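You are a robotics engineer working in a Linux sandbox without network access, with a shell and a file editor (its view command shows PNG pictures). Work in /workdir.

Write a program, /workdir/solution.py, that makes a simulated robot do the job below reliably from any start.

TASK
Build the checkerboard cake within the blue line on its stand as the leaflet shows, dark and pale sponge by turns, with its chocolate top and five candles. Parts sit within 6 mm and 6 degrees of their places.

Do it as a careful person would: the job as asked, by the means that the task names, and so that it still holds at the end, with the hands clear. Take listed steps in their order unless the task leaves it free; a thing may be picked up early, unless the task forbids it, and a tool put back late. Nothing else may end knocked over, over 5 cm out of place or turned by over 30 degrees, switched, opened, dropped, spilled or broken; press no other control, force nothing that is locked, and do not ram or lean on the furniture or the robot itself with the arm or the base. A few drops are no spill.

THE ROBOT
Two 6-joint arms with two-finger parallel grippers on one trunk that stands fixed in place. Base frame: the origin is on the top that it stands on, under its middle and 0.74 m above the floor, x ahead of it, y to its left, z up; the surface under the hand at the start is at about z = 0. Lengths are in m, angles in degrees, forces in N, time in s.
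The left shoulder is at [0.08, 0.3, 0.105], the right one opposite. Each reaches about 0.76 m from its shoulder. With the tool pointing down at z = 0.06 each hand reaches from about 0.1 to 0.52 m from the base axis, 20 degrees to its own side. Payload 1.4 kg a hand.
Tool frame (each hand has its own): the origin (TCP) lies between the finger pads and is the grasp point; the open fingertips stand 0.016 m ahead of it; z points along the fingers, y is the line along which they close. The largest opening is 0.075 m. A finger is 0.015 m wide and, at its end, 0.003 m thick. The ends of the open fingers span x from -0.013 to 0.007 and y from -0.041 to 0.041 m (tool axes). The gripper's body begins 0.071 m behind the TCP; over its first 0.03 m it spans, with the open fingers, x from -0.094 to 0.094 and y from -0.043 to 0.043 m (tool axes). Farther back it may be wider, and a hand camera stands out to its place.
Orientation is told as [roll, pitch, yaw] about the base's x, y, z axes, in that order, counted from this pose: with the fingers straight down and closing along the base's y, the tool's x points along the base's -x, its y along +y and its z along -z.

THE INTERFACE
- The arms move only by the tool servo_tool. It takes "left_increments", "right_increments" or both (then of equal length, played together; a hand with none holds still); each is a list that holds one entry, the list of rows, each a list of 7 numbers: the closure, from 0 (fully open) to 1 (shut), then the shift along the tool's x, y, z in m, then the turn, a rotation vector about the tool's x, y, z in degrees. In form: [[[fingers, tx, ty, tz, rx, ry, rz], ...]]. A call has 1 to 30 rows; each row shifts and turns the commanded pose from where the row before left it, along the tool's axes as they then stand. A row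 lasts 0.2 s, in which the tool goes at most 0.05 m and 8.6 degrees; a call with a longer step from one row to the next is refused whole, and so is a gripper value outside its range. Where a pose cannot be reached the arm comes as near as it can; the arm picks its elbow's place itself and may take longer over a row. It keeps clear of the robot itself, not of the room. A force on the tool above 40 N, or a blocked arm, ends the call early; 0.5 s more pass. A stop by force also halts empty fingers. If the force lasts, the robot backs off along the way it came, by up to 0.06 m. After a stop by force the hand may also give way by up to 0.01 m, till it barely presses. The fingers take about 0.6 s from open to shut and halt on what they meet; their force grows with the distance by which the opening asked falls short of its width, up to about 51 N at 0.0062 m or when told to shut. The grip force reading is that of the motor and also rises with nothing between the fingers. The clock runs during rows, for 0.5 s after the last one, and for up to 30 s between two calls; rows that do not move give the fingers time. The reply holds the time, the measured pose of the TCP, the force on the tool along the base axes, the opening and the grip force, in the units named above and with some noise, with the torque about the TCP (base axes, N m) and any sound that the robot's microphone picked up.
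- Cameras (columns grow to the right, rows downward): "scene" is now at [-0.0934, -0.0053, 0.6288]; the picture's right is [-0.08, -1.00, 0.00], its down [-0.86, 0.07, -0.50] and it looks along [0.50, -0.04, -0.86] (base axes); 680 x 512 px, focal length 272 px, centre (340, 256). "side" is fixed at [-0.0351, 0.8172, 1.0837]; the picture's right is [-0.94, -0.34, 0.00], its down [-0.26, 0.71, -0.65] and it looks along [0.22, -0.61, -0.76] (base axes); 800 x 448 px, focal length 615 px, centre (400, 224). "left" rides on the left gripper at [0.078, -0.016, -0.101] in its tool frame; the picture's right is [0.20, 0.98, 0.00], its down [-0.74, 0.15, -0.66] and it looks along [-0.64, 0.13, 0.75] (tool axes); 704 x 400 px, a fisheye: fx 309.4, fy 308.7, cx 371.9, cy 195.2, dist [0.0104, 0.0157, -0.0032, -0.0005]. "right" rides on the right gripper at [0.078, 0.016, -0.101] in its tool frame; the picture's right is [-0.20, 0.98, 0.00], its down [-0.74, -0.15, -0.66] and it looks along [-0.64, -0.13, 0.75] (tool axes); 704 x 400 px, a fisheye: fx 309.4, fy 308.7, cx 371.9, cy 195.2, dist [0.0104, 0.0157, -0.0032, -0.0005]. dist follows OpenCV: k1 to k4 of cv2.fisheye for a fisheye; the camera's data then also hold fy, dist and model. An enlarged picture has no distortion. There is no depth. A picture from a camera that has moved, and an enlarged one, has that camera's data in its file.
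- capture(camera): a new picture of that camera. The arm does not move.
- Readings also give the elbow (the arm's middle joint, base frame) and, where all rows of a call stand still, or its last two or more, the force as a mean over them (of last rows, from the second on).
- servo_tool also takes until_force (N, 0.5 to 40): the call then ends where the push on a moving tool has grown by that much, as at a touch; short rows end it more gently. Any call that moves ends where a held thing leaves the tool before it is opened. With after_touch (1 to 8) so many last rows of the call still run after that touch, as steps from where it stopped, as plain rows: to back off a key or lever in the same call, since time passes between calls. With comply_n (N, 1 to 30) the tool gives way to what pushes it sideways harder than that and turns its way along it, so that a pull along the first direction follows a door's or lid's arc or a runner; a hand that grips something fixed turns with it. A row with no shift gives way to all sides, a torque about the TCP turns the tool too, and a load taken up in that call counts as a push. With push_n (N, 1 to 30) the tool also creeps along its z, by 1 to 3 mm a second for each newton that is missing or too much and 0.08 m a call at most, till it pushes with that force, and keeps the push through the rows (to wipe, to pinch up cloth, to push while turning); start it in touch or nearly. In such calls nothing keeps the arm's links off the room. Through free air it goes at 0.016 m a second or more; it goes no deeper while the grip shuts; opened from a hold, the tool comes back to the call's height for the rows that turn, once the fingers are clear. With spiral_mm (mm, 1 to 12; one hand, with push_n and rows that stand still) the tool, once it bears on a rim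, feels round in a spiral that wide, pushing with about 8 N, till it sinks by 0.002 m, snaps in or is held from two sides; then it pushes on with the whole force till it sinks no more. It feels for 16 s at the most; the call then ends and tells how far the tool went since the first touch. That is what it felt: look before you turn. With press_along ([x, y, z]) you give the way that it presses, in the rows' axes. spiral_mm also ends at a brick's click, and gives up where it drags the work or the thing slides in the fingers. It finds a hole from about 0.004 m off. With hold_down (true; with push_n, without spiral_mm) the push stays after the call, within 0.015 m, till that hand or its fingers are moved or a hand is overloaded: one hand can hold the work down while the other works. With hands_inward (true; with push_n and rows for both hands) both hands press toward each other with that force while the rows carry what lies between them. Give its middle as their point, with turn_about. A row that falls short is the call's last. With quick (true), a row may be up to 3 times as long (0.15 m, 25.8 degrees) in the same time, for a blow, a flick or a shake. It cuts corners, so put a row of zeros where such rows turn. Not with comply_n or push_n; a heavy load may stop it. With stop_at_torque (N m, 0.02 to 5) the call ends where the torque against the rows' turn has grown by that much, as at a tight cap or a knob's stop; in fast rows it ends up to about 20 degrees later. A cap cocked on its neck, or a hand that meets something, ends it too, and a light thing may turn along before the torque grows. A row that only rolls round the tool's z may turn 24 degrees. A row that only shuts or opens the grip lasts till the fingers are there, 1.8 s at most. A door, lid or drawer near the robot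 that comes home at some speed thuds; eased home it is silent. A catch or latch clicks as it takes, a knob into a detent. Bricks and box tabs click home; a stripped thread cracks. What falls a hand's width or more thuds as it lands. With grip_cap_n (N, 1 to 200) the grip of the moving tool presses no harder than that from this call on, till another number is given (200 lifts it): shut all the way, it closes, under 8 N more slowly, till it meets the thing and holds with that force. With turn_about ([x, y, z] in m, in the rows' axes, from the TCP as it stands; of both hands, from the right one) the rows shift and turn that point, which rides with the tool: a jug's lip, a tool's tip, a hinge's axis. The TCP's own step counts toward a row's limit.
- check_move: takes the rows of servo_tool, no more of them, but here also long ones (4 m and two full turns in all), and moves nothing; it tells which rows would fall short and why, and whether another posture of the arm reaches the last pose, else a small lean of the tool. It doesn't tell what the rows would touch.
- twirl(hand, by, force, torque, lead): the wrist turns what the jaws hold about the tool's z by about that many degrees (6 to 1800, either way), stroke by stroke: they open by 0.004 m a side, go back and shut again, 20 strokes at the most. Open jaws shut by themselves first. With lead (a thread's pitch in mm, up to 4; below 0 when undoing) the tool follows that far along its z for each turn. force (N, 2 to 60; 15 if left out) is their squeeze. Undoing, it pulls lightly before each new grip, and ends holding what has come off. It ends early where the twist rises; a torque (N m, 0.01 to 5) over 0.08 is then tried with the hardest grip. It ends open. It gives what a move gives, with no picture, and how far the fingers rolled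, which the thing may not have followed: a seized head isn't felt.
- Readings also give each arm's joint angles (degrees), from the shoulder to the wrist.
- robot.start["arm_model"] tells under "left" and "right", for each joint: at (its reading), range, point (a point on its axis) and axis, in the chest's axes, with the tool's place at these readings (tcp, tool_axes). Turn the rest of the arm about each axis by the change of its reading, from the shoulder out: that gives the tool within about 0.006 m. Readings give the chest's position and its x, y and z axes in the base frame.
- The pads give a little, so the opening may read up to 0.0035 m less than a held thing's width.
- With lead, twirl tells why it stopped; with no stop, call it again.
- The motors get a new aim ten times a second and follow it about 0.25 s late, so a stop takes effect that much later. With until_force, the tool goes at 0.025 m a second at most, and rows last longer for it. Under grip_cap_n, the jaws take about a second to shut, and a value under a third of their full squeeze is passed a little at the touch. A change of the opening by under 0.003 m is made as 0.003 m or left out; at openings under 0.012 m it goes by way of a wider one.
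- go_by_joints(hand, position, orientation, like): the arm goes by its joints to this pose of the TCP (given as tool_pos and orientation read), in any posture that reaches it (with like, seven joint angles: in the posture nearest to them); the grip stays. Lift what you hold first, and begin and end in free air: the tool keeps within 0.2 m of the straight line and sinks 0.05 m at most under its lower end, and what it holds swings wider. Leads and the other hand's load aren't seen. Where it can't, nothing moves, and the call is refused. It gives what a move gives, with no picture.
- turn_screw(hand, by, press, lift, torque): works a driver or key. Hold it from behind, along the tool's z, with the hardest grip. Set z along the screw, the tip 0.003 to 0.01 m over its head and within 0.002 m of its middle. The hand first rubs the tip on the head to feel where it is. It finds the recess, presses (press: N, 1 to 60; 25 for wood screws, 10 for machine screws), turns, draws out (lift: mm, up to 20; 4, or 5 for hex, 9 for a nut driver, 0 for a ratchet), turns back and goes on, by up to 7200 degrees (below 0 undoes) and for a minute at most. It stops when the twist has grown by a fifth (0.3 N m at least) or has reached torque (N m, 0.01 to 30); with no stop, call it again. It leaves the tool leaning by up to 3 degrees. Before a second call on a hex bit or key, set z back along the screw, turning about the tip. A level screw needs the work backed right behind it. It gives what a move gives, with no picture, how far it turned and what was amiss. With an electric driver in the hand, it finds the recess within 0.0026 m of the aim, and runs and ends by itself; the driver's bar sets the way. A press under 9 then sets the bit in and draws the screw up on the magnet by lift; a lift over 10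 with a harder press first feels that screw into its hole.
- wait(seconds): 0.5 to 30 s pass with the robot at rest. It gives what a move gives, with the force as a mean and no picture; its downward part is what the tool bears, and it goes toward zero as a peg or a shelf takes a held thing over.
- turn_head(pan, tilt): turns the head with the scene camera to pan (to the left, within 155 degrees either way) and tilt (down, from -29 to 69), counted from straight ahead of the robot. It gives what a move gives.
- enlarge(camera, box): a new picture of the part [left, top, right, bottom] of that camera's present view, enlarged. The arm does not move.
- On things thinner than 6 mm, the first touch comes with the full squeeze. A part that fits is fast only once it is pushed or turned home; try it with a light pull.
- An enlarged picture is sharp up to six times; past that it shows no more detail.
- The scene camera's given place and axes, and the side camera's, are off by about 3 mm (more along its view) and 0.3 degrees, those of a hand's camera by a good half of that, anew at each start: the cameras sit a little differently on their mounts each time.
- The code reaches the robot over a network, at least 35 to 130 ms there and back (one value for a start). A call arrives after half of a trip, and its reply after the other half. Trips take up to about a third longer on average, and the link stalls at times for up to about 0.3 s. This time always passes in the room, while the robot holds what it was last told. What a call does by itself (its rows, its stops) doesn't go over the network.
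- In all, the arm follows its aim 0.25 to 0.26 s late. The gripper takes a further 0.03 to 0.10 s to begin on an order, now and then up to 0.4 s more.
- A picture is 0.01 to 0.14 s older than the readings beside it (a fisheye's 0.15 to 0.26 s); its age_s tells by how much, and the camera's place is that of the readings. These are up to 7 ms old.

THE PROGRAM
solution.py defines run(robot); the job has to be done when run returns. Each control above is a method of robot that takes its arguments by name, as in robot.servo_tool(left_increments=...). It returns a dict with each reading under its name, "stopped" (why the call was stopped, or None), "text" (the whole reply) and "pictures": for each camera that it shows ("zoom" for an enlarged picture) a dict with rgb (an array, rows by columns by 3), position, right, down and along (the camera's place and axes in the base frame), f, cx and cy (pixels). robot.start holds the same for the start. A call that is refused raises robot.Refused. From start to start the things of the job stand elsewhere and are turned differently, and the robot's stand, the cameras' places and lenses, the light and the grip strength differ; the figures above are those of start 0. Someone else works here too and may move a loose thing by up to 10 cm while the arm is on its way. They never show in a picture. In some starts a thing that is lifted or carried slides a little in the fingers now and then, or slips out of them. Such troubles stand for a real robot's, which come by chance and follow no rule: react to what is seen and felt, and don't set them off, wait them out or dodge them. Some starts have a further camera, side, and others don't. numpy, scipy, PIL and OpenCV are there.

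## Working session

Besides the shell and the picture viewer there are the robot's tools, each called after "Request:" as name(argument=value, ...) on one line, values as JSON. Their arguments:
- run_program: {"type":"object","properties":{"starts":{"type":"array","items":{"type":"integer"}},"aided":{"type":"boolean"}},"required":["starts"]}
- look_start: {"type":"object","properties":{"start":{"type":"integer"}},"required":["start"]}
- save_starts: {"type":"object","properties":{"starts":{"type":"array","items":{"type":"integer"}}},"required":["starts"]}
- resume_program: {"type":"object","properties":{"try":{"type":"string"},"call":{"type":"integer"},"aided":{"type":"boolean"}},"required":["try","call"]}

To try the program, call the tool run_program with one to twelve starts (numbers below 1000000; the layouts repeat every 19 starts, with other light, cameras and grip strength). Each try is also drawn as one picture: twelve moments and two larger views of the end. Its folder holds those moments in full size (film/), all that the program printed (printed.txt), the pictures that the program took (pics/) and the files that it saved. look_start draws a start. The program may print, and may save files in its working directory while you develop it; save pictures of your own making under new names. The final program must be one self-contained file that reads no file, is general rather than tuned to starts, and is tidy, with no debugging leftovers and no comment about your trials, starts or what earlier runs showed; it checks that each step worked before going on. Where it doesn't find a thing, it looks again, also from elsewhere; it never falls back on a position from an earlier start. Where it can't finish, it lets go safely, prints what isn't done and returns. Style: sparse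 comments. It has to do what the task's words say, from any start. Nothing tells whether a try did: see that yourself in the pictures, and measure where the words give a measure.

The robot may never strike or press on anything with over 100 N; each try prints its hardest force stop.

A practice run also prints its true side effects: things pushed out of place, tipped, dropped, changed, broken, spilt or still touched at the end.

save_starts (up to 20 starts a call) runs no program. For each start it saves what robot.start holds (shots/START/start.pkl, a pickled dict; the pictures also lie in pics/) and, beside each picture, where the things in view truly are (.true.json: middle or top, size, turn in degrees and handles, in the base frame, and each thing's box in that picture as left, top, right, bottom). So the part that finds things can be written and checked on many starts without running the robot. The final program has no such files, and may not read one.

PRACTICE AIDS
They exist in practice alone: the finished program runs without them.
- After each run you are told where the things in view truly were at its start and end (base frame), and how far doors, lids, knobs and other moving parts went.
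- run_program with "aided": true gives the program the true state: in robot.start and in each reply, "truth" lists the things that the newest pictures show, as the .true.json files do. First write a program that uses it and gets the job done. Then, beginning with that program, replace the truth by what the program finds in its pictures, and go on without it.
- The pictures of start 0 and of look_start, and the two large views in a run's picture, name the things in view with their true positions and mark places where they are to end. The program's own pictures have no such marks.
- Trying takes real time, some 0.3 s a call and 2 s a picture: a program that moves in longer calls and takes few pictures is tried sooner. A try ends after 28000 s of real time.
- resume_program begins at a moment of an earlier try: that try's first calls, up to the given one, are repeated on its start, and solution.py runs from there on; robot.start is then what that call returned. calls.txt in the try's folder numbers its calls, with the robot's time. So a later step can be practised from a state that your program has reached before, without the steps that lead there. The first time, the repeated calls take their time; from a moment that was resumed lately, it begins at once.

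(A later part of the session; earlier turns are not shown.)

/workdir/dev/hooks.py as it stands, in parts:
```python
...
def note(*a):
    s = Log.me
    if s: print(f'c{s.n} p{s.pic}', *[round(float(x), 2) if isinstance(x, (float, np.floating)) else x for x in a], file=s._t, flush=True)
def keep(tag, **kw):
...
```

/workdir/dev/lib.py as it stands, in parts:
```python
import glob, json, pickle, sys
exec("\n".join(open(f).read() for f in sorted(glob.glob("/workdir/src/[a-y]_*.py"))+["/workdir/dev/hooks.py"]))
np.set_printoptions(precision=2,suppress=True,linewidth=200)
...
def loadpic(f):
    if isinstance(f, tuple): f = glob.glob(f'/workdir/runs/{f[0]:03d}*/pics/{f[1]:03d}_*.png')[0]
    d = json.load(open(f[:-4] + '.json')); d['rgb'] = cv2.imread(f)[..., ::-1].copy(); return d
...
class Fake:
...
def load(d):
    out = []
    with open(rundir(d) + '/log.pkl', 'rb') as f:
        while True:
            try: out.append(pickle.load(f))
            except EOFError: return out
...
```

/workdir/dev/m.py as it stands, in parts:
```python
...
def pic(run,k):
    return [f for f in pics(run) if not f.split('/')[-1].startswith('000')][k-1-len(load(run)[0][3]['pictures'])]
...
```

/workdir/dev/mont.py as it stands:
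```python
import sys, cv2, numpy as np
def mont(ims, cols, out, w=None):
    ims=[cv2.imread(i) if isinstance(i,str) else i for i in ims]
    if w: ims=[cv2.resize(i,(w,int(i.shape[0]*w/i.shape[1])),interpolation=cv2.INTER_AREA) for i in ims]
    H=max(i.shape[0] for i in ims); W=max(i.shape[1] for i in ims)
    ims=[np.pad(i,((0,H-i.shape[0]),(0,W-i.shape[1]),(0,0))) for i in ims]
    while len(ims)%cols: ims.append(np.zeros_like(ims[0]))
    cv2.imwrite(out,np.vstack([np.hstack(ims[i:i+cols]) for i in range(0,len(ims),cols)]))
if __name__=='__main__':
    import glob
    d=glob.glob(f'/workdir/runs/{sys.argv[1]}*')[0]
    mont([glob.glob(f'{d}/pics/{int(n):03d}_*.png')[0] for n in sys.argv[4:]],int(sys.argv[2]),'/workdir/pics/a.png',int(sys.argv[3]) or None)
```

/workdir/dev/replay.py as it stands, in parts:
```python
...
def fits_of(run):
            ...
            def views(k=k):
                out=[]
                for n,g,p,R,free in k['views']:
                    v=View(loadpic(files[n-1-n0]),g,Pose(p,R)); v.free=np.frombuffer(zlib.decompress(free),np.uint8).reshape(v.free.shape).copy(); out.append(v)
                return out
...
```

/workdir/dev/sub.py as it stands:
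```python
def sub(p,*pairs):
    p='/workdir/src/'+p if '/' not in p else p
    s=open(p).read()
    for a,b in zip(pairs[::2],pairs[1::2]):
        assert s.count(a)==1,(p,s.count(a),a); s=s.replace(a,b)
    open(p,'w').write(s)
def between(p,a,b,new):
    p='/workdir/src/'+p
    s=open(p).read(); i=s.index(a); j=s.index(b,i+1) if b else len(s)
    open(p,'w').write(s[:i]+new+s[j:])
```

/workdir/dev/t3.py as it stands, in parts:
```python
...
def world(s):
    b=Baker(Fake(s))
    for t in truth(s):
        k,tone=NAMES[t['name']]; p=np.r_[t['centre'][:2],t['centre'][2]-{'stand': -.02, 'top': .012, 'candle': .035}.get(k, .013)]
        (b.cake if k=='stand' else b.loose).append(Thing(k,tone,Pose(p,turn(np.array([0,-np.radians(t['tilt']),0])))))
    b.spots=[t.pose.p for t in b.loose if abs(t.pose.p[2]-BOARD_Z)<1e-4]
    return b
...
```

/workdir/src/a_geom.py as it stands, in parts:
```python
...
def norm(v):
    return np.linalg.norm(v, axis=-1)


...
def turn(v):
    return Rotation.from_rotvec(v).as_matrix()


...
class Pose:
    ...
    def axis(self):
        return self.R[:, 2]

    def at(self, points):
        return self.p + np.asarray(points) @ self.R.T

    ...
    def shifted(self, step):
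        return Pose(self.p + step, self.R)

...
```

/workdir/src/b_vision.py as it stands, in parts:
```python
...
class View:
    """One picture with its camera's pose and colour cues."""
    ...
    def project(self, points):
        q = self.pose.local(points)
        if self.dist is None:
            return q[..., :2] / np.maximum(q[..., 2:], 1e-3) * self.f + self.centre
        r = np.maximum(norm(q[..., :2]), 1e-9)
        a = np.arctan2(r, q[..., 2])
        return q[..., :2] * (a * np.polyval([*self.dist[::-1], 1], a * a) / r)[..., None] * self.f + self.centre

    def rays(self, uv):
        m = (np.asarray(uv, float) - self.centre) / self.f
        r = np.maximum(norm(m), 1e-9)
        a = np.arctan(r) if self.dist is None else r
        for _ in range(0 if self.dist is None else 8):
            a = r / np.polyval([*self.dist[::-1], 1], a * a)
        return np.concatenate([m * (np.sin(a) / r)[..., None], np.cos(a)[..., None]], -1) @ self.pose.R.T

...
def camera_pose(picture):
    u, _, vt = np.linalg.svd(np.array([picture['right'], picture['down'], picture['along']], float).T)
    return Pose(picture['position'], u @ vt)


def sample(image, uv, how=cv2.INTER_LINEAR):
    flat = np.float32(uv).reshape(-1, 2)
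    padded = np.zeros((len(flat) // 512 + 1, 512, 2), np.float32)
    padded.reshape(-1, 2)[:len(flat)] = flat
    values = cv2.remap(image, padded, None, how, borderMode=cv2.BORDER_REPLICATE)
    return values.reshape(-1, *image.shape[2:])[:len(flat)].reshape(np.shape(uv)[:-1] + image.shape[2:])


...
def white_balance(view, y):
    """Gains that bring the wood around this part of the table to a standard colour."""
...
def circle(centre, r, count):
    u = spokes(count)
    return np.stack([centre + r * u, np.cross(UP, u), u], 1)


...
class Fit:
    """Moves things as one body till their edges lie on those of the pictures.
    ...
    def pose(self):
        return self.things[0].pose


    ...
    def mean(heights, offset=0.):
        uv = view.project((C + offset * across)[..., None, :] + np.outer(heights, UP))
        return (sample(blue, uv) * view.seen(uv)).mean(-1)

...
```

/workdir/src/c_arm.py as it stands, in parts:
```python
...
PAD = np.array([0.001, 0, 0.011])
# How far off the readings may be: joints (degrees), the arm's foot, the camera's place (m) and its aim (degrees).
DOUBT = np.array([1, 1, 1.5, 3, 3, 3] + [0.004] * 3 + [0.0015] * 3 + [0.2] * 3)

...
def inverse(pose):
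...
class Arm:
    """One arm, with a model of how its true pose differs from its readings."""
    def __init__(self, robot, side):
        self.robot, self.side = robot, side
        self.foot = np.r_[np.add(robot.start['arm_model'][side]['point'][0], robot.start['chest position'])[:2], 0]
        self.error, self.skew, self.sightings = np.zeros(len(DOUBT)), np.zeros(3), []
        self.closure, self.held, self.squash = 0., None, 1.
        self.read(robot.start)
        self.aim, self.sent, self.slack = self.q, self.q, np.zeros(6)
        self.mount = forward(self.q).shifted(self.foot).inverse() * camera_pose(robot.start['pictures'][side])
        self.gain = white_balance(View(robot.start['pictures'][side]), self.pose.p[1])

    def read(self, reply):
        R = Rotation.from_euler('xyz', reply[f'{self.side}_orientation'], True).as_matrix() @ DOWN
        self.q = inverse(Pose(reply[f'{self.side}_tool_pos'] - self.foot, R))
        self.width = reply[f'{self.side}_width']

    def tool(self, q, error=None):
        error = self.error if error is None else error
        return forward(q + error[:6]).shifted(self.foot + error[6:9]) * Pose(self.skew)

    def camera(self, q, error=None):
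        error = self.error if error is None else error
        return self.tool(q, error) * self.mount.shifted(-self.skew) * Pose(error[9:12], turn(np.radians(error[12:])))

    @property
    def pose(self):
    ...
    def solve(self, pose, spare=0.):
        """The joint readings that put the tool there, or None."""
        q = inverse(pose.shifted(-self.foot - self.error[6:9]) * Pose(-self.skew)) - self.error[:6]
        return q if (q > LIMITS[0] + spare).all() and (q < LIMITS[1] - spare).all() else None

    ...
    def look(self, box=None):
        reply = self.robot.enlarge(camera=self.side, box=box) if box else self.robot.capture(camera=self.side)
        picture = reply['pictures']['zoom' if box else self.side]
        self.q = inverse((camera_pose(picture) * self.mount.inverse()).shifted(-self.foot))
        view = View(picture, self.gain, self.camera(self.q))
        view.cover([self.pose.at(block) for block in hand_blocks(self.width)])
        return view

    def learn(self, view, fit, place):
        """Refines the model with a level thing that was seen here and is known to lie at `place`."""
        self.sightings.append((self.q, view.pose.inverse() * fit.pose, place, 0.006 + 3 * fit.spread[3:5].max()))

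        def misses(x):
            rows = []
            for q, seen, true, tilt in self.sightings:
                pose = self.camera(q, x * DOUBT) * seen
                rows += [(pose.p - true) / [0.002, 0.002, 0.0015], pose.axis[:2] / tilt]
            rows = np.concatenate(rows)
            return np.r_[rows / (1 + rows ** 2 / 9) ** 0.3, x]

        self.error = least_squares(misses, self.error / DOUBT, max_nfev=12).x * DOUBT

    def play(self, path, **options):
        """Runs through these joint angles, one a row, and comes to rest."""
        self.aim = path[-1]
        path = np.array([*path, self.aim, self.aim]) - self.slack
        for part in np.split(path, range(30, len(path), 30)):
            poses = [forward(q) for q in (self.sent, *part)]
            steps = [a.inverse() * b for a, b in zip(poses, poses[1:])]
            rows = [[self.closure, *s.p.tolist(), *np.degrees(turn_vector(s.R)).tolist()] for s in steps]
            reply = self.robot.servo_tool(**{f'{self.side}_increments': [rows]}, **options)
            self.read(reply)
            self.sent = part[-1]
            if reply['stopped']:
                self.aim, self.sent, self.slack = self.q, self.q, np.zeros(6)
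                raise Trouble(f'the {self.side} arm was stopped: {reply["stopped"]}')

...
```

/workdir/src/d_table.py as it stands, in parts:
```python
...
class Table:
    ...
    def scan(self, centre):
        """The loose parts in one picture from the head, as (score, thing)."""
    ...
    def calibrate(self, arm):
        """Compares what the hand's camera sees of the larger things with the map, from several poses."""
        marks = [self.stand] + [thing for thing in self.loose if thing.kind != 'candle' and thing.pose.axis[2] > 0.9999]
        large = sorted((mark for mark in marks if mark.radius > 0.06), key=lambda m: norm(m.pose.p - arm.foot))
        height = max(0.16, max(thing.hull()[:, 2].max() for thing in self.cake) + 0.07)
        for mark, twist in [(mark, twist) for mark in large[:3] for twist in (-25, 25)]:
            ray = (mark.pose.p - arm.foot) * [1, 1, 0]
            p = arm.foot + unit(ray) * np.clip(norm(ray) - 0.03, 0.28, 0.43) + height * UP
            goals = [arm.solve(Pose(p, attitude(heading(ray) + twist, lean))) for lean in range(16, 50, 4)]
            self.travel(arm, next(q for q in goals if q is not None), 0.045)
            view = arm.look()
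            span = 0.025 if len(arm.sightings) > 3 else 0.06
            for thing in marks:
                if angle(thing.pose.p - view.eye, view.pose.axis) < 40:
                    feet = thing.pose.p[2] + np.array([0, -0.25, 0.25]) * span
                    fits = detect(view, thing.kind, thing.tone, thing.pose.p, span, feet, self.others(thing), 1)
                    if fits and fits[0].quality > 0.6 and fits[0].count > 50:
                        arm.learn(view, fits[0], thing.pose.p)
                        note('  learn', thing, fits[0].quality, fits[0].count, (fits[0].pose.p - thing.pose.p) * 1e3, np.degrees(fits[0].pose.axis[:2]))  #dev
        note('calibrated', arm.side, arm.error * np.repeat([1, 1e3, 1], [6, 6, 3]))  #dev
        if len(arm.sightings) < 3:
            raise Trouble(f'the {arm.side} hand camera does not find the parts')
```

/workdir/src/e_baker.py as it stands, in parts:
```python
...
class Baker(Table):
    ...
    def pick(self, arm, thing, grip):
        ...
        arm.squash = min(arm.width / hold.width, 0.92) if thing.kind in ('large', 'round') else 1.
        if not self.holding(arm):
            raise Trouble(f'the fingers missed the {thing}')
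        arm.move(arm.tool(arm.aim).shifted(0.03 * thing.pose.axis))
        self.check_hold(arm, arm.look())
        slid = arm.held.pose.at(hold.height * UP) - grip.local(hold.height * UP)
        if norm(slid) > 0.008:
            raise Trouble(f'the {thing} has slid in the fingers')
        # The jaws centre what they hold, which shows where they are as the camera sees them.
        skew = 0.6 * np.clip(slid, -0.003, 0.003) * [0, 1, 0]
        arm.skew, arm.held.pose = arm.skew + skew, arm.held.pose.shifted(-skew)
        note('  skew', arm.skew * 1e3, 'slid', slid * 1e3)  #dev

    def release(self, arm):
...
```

View /workdir/pics/a.png

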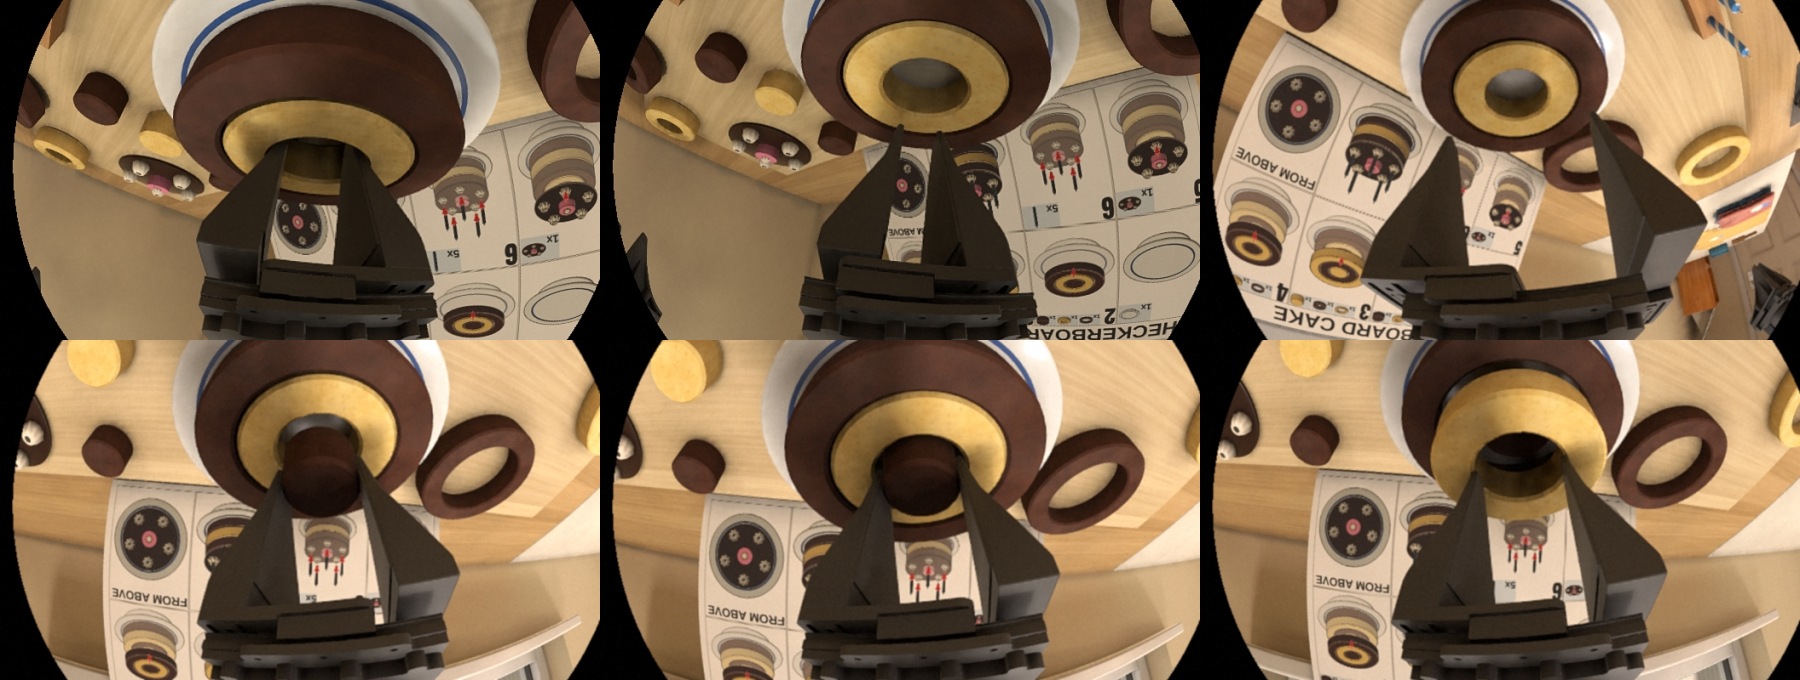

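```bash
cd /workdir/dev; cat > t11.py <<'EOF'
from lib import *
ims=[]
for s in range(0,19,2):
    r=Fake(s)
    for side in ('left','right'):
        a=Arm(r,side); v=View(r.start['pictures'][side]); 
        for k in (1,-1):
            u=v.project(a.pose.at([0.0015,k*a.width/2,0.016])); x,y=np.int32(u)
            im=cv2.resize(v.rgb[y-18:y+26,x-22:x+22,::-1],None,fx=4,fy=4,interpolation=cv2.INTER_CUBIC); cv2.circle(im,tuple(np.int32((u-[x-22,y-18]+.5)*4)),2,(0,0,255),-1); ims.append(im)
mont(ims,8,'../pics/a.png')
EOF
python3 t11.py
```

```text
(no output)
```

View /workdir/pics/a.png

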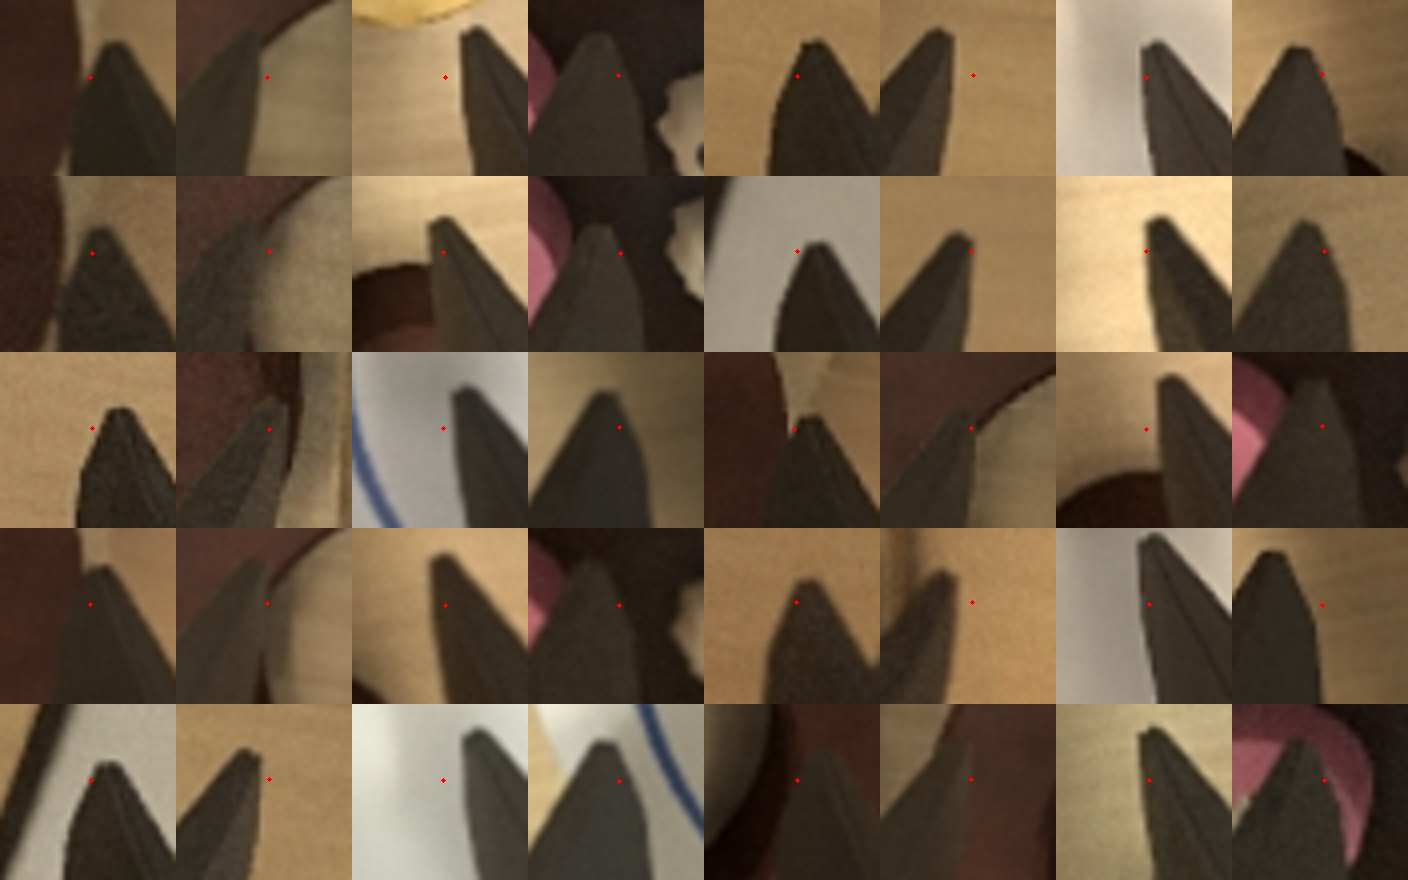

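```bash
cd /workdir/dev; cat > /tmp/e5.py <<'EOF'
import sys; sys.path.insert(0,'/workdir/dev')
from sub import *
sub('c_arm.py',"""# How far off the readings may be: joints (degrees), the arm's foot, the camera's place (m) and its aim (degrees).
DOUBT = np.array([1, 1, 1.5, 3, 3, 3] + [0.004] * 3 + [0.0015] * 3 + [0.2] * 3)""","""TIP = np.array([0.005, 0.0015, 0.016])
# How far off the readings may be: the joints (degrees) and the arm's foot (m).
DOUBT = np.array([1, 1, 1.5, 3, 3, 3, 0.004, 0.004, 0.004])""",
"self.error, self.skew, self.sightings = np.zeros(len(DOUBT)), np.zeros(3), []","self.error, self.sightings = np.zeros(len(DOUBT)), []",
"        self.gain = white_balance(View(robot","        self.lens = self.mount\n        self.gain = white_balance(View(robot",
".shifted(self.foot + error[6:9]) * Pose(self.skew)",".shifted(self.foot + error[6:])",
"""    def camera(self, q, error=None):
        error = self.error if error is None else error
        return self.tool(q, error) * self.mount.shifted(-self.skew) * Pose(error[9:12], turn(np.radians(error[12:])))

""","",
"self.error[6:9]) * Pose(-self.skew))","self.error[6:]))","self.camera(self.q))","self.pose * self.lens)")
between('c_arm.py','    def learn(','    def play(','''    def find_tips(self, views):
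        """Corrects the camera's place on the hand by where the open fingertips stand in these pictures."""
        view, light = views[-1], np.max([view.image[..., 1] for view in views], 0)
        tips = (TIP + [0, self.width / 2, 0]) * [[1, 1, 1], [1, -1, 1]]
        across = []
        for uv in view.project(self.pose.at(tips)):
            window = uv + np.stack(np.meshgrid(*[np.arange(-15, 15, 0.25)] * 2), -1)
            patch = sample(light, window)
            dark = patch < (np.percentile(patch, 4) + np.median(patch[:16])) / 2
            row = len(dark) - np.argmin(dark.sum(1)[::-1] >= 12)
            if row == len(dark):
                return
            ray = view.rays(window[row][dark[row]].mean(0)) @ self.pose.R
            across.append(np.eye(3) - np.outer(ray, ray))
        place = np.linalg.solve(sum(across), sum(m @ tip for m, tip in zip(across, tips)))
        note('  tips', (place - self.mount.p) * 1e3, [round(norm(m @ (tip - place)) * 1e3, 2) for m, tip in zip(across, tips)])  #dev
        if norm(place - self.mount.p) < 0.009 and norm(across[0] @ (tips[0] - place)) < 0.0008:
            self.lens = Pose(place, self.mount.R)

    def learn(self):
        """Refines the model with the sightings of level things whose places are known."""

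        def misses(x):
            rows = []
            for q, seen, true, tilt in self.sightings:
                pose = self.tool(q, x * DOUBT) * self.lens * seen
                rows += [(pose.p - true) / [0.002, 0.002, 0.0015], pose.axis[:2] / tilt]
            rows = np.ravel(np.concatenate(rows))
            return np.r_[rows / (1 + rows ** 2 / 9) ** 0.3, x]

        if self.sightings:
            self.error = least_squares(misses, self.error / DOUBT, max_nfev=12).x * DOUBT

''')
sub('d_table.py',"""                        arm.learn(view, fits[0], thing.pose.p)
""","""                        seen = view.pose.inverse() * fits[0].pose
                        arm.sightings.append((arm.q, seen, thing.pose.p, 0.006 + 3 * fits[0].spread[3:5].max()))
""","""        note('calibrated', arm.side, arm.error * np.repeat([1, 1e3, 1], [6, 6, 3]))  #dev
""","""            arm.learn()
        arm.find_tips(views)
        arm.learn()
        note('calibrated', arm.side, arm.error * np.repeat([1, 1e3], [6, 3]))  #dev
""","            view = arm.look()\n","            view = arm.look()\n            views.append(view)\n","        for mark, twist in [(mark","        views = []\n        for mark, twist in [(mark",
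"""        if len(arm.sightings) < 3:
""","""        if len(arm.sightings) < 3:
            arm.sightings = []
""")
sub('e_baker.py',"""        # The jaws centre what they hold, which shows where they are as the camera sees them.
        skew = 0.6 * np.clip(slid, -0.003, 0.003) * [0, 1, 0]
        arm.skew, arm.held.pose = arm.skew + skew, arm.held.pose.shifted(-skew)
        note('  skew', arm.skew * 1e3, 'slid', slid * 1e3)  #dev
""","""        note('  slid', slid * 1e3)  #dev
""")
sub('c_arm.py',"rows = np.ravel(np.concatenate(rows))","rows = np.concatenate(rows)")
sub('/workdir/dev/hooks.py',"print(f'c{s.n} p{s.pic}',","print(f'c{s.n} p{s.pic}' + (f' [{time.time() - s.t0:.0f}s cpu {time.process_time():.0f}]' if a[0] in ('PLAN', 'END') else ''),")
EOF
python3 /tmp/e5.py; cat > t12.py <<'EOF'
from m import *
import re
def note(*a): out.append(a)
import lib; 
R=[]
for d in sorted(glob.glob('/workdir/runs/0*')):
    run=d.split('/')[-1]
    try: L=load(run); N=open(d+'/notes.txt').read()
    except Exception: continue
    class Rb: start=dict(L[0][3])
    for m in re.finditer(r'p(\d+) calibrated (\w+)',N):
        k,side=int(m[1]),m[2]
        P=[loadpic(pic(run,i)) for i in range(k-5,k+1)]
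        Rb.start['pictures']={side:loadpic(glob.glob(d+f'/pics/000_{side}.png')[0])} if glob.glob(d+f'/pics/000_{side}.png') else None
        if not Rb.start['pictures']: Rb.start['pictures']={side:dict(L[0][3]['pictures'][side],rgb=P[0]['rgb'])}
        a=Arm(Rb,side); a.q=inverse((camera_pose(P[-1])*a.mount.inverse()).shifted(-a.foot)); V=[View(p,pose=a.pose*a.lens) for p in P]
        out=[]; lib.__dict__['note']=note; a.find_tips(V); print(run,side,*out[0][1:] if out else 'none'); R.append((run[4:],side,out[0][1]))
U={(r,s):v for r,s,v in R}
for s in ('left','right'): v=np.array([v for (r,t),v in U.items() if t==s]); print(s,len(v),v.mean(0),v.std(0))
EOF
python3 t12.py | sed -E 's/np.float64//g' | awk 'NR%2==0 || /^(left|right)/'; cat > t13.py <<'EOF'
from replay import *
import cProfile,pstats,time
F=[(n,v(),kw) for n,v,kw in fits_of('017_start15') if 85<n<95]
t=time.time(); pr=cProfile.Profile(); pr.enable()
for n,V,kw in F: Fit(V,**kw)
pr.disable(); print(len(F),time.time()-t); pstats.Stats(pr).sort_stats('cumtime').print_stats(9)
import t3
b=t3.world(15); v=View(loadpic(pic('017_start15',7)),b.gain); b.scene=lambda c,s:v; t=time.time(); pr=cProfile.Profile(); pr.enable(); b.scan(np.array([.32,-.27,.02])); pr.disable(); print(time.time()-t);pstats.Stats(pr).sort_stats('cumtime').print_stats(10)
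EOF
python3 t13.py | grep -vE "^$|Ordered|List" | cut -c1-120
```

```text
010_start5 right [-1.47  0.27  0.28] [(0.02), (0.02)]
012_start0 left [-3.27  1.11  2.11] [(0.07), (0.07)]
012_start17 right [ 0.46 -2.59  1.85] [(0.19), (0.19)]
013_start0 right [-3.69 -2.08  2.  ] [(0.27), (0.27)]
013_start4 left [-0.45  1.79  0.6 ] [(0.1), (0.1)]
013_start5 right [-1.54  0.35  0.27] [(0.19), (0.19)]
014_start5 right [-1.69  0.05  0.78] [(0.06), (0.06)]
015_start10 left [ 1.36  0.08 -0.12] [(0.08), (0.08)]
015_start5 left [-0.55 -0.38  2.4 ] [(0.09), (0.09)]
016_start10 left [ 1.29  0.06 -0.03] [(0.07), (0.07)]
017_start10 left [ 1.36  0.08 -0.12] [(0.08), (0.08)]
017_start15 right [-2.81 -0.68  1.27] [(0.0), (0.0)]
left 5 [-0.58  0.12  1.32] [1.51 1.3  0.95]
right 7 [-1.41 -1.09  0.21] [1.39 1.21 1.73]
14 1.3831655979156494
         833318 function calls in 1.383 seconds
   ncalls  tottime  percall  cumtime  percall filename:lineno(function)
       14    0.018    0.001    1.383    0.099 <string>:373(__init__)
       70    0.016    0.000    0.975    0.014 <string>:335(match)
      120    0.025    0.000    0.440    0.004 <string>:304(find_edges)
     3465    0.184    0.000    0.358    0.000 <string>:137(entry)
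     2814    0.020    0.000    0.357    0.000 <string>:386(misses)
      120    0.060    0.000    0.326    0.003 <string>:210(cue)
      190    0.004    0.000    0.227    0.001 <string>:329(backed)
     3028    0.009    0.000    0.205    0.000 <string>:382(motion)
    14708    0.054    0.000    0.203    0.000 <string>:96(local)
1.68538498878479
         308793 function calls (308786 primitive calls) in 1.685 seconds
   ncalls  tottime  percall  cumtime  percall filename:lineno(function)
        1    0.000    0.000    1.685    1.685 <string>:787(scan)
        1    0.005    0.005    0.991    0.991 <string>:459(upright_candles)
        7    0.209    0.030    0.950    0.136 <string>:465(mean)
     2129    0.361    0.000    0.697    0.000 <string>:182(project)
        7    0.000    0.000    0.692    0.099 <string>:445(detect)
1149/1142    0.001    0.000    0.374    0.000 {built-in method builtins.sorted}
       14    0.000    0.000    0.373    0.027 <string>:448(<genexpr>)
        7    0.100    0.014    0.373    0.053 <string>:412(candidates)
     4841    0.322    0.000    0.371    0.000 <string>:96(local)
        7    0.011    0.002    0.319    0.046 <string>:373(__init__)
```

```bash
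cd /workdir; wc -l src/*.py dev/*.py build.py; cat build.py; cat src/a_geom.py
```

```text
   156 src/a_geom.py
   323 src/b_vision.py
   213 src/c_arm.py
   164 src/d_table.py
   288 src/e_baker.py
    18 dev/an1.py
    12 dev/an2.py
    12 dev/an3.py
    12 dev/col.py
    31 dev/col2.py
    25 dev/devlog.py
    69 dev/hooks.py
    33 dev/kin.py
    33 dev/lib.py
     6 dev/m.py
    57 dev/meas.py
    28 dev/meas2.py
    22 dev/meas3.py
    23 dev/meas4.py
    12 dev/mont.py
    23 dev/mot0.py
    21 dev/replay.py
    10 dev/sub.py
    14 dev/t1.py
     8 dev/t10.py
    10 dev/t11.py
    19 dev/t12.py
     8 dev/t13.py
    24 dev/t2.py
    22 dev/t3.py
    16 dev/t4.py
    28 dev/t5.py
     8 dev/t6.py
    30 dev/t7.py
     7 dev/t8.py
    16 dev/t9.py
    29 dev/vis0.py
    39 dev/x_carry.py
    39 dev/x_grip.py
    16 dev/x_layer.py
    15 dev/x_survey.py
    10 build.py
  1949 total
import glob, sys, re
parts = [open(f).read().strip('\n') for f in sorted(glob.glob('/workdir/src/[a-y]_*.py'))]
mode = sys.argv[1] if len(sys.argv) > 1 else 'final'
if mode == 'final':
    text = '\n\n\n'.join(parts + [open('/workdir/src/z_run.py').read().strip('\n')]) + '\n'
    text = ''.join(l for l in text.splitlines(True) if not l.rstrip().endswith('#dev'))
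else:
    text = '\n\n\n'.join(parts + [open('/workdir/dev/hooks.py').read(), open(f'/workdir/dev/{mode}.py').read()])
open('/workdir/solution.py', 'w').write(text)
compile(text, 'solution.py', 'exec'); print(mode, text.count('\n'), 'lines')
"""Builds the checkerboard cake: three sponge layers, the chocolate top and five candles.

The head camera maps the table. Every grasp and every placement is then measured in the hand camera by fitting
the parts' known shapes to their edges, because the arms' readings are too coarse for the fits between the parts.
"""
from collections import namedtuple

import cv2
import numpy as np
from scipy.ndimage import gaussian_filter1d, maximum_filter
from scipy.optimize import least_squares
from scipy.spatial.transform import Rotation

UP = np.array([0., 0., 1.])
DOWN = np.diag([-1., 1., -1.])
BOARD_Z, RACK_Z, PLATE_Z = 0.014, 0.019, 0.054
LAYER, BEVEL = 0.026, 0.002
SPONGE = {'large': (0.0487, 0.072), 'small': (0.0245, 0.0474), 'round': (0., 0.0234)}
LINE_R, PLATE_R = 0.0767, 0.096
DISC_R, DISC_H, KNOB_R, KNOB_H = 0.073, 0.004, 0.0194, 0.0202
HOLE_R, HOLE_H, HOLE_DEPTH = 0.0044, 0.0182, 0.014
HOLES = np.array([[0.055 * np.cos(a), 0.055 * np.sin(a), HOLE_H] for a in np.arange(5) * 0.4 * np.pi])
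CANDLE_R, CANDLE_L = 0.0039, 0.064

# Upright tubes (x, y, inner radius, outer radius, foot, top) that make up each thing.
TUBES = {kind: [(0, 0, r, R, BEVEL, LAYER - BEVEL), (0, 0, r and r + BEVEL, R - BEVEL, 0, LAYER)]
         for kind, (r, R) in SPONGE.items()}
TUBES['stand'] = [(0, 0, 0, PLATE_R, BOARD_Z - PLATE_Z, 0)]
TUBES['top'] = [(0, 0, 0, DISC_R, 0, DISC_H), (0, 0, 0, KNOB_R, 0, KNOB_H), (0, 0, 0, 0.008, 0, KNOB_H + 0.004)]
TUBES['top'] += [(x, y, 0, r, 0, h) for x, y, _ in HOLES for r, h in ((0.013, 0.011), (0.008, HOLE_H))]
TUBES['candle'] = [(0, 0, 0, CANDLE_R, 0, CANDLE_L + 0.003)]
TUBES['post'] = [(0, 0, 0, 0.045, 0, 0.15)]
NOUNS = {'large': 'large ring', 'small': 'small ring'}


class Trouble(Exception):
    """A step did not work."""


def norm(v):
    return np.linalg.norm(v, axis=-1)


def unit(v):
    return v / np.maximum(norm(v), 1e-12)[..., None]


def ramp(x, lo, hi):
    return np.clip((x - lo) / (hi - lo), 0, 1)


def wrap(degrees, period=360):
    return (degrees + period / 2) % period - period / 2


def turn(v):
    return Rotation.from_rotvec(v).as_matrix()


def turn_vector(R):
    return Rotation.from_matrix(R).as_rotvec()


def angle(a, b):
    return np.degrees(np.arctan2(norm(np.cross(a, b)), np.dot(a, b)))


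def align(a, b):
    """The smallest rotation that takes direction a to direction b."""
    return turn(unit(np.cross(a, b)) * np.radians(angle(a, b)))


def heading(v):
    return np.degrees(np.arctan2(v[1], v[0]))


def attitude(yaw, lean):
    """Tool axes, with the fingers leaning away from the hand's camera."""
    return Rotation.from_euler('yz', [-lean, yaw], degrees=True).as_matrix() @ DOWN


class Pose:
    def __init__(self, p, R=np.eye(3)):
        self.p, self.R = np.array(p, float), np.array(R, float)

    def __mul__(self, other):
        return Pose(self.at(other.p), self.R @ other.R)

    @property
    def axis(self):
        return self.R[:, 2]

    def at(self, points):
        return self.p + np.asarray(points) @ self.R.T

    def local(self, points):
        return (np.asarray(points) - self.p) @ np.linalg.inv(self.R).T

    def inverse(self):
        return Pose(self.local(0 * UP), np.linalg.inv(self.R))

    def shifted(self, step):
        return Pose(self.p + step, self.R)

    def spun(self, degrees):
        return Pose(self.p, self.R @ turn(UP * np.radians(degrees)))

    def towards(self, other, share):
        return Pose(self.p + share * (other.p - self.p), self.R @ turn(share * turn_vector(self.R.T @ other.R)))


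class Thing:
    """A part, with the pose of the middle of its foot (for the stand: of its plate)."""

    def __init__(self, kind, tone, pose):
        self.kind, self.tone, self.pose = kind, tone, pose

    def __str__(self):
        return f'{self.tone} {NOUNS.get(self.kind, self.kind)}' if self.tone else self.kind

    def put(self, pose):
        return Thing(self.kind, self.tone, pose)

    @property
    def radius(self):
        return TUBES[self.kind][0][3]

    def gap(self, points):
        """Distance of each point from the thing."""
        P = self.pose.local(points)
        x, y, r, R, z0, z1 = np.array(TUBES[self.kind]).T
        rho = np.hypot(P[..., :1] - x, P[..., 1:2] - y)
        side = np.maximum(rho - R, np.where(r > 0, r - rho, -1))
        along = np.maximum(P[..., 2:] - z1, z0 - P[..., 2:])
        return (np.hypot(np.maximum(side, 0), np.maximum(along, 0)) + np.minimum(np.maximum(side, along), 0)).min(-1)

    def entry(self, eye, points, slack=0.0004):
        """Where the line from the eye through each point enters the thing: 1 is at the point, infinity is never."""
        o = self.pose.local(eye)
        dx, dy, dz = (self.pose.local(points) - o).T[..., None] + 1e-9
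        x, y, r, R, z0, z1 = np.array(TUBES[self.kind]).T
        a, b = (z0 + slack - o[2]) / dz, (z1 - slack - o[2]) / dz
        flat = dx ** 2 + dy ** 2
        middle = ((x - o[0]) * dx + (y - o[1]) * dy) / flat
        miss = (o[0] + middle * dx - x) ** 2 + (o[1] + middle * dy - y) ** 2
        inner, outer = (np.sqrt(np.maximum(radius ** 2 - miss, 0) / flat) for radius in (r + slack * (r > 0), R - slack))
        start, end = np.maximum(np.minimum(a, b), middle - outer), np.minimum(np.maximum(a, b), middle + outer)
        start = np.where(abs(start - middle) < inner, middle + inner, start)
        return np.where((start < end) & (end > 0), start, np.inf).min(1)

    def hull(self):
        a = np.linspace(0, 2 * np.pi, 8 if self.kind == 'candle' else 32, endpoint=False)
        _, _, _, R, z0, z1 = TUBES[self.kind][0]
        return self.pose.at(np.vstack([np.c_[R * np.cos(a), R * np.sin(a), z + 0 * a] for z in (z0, z1)]))
```

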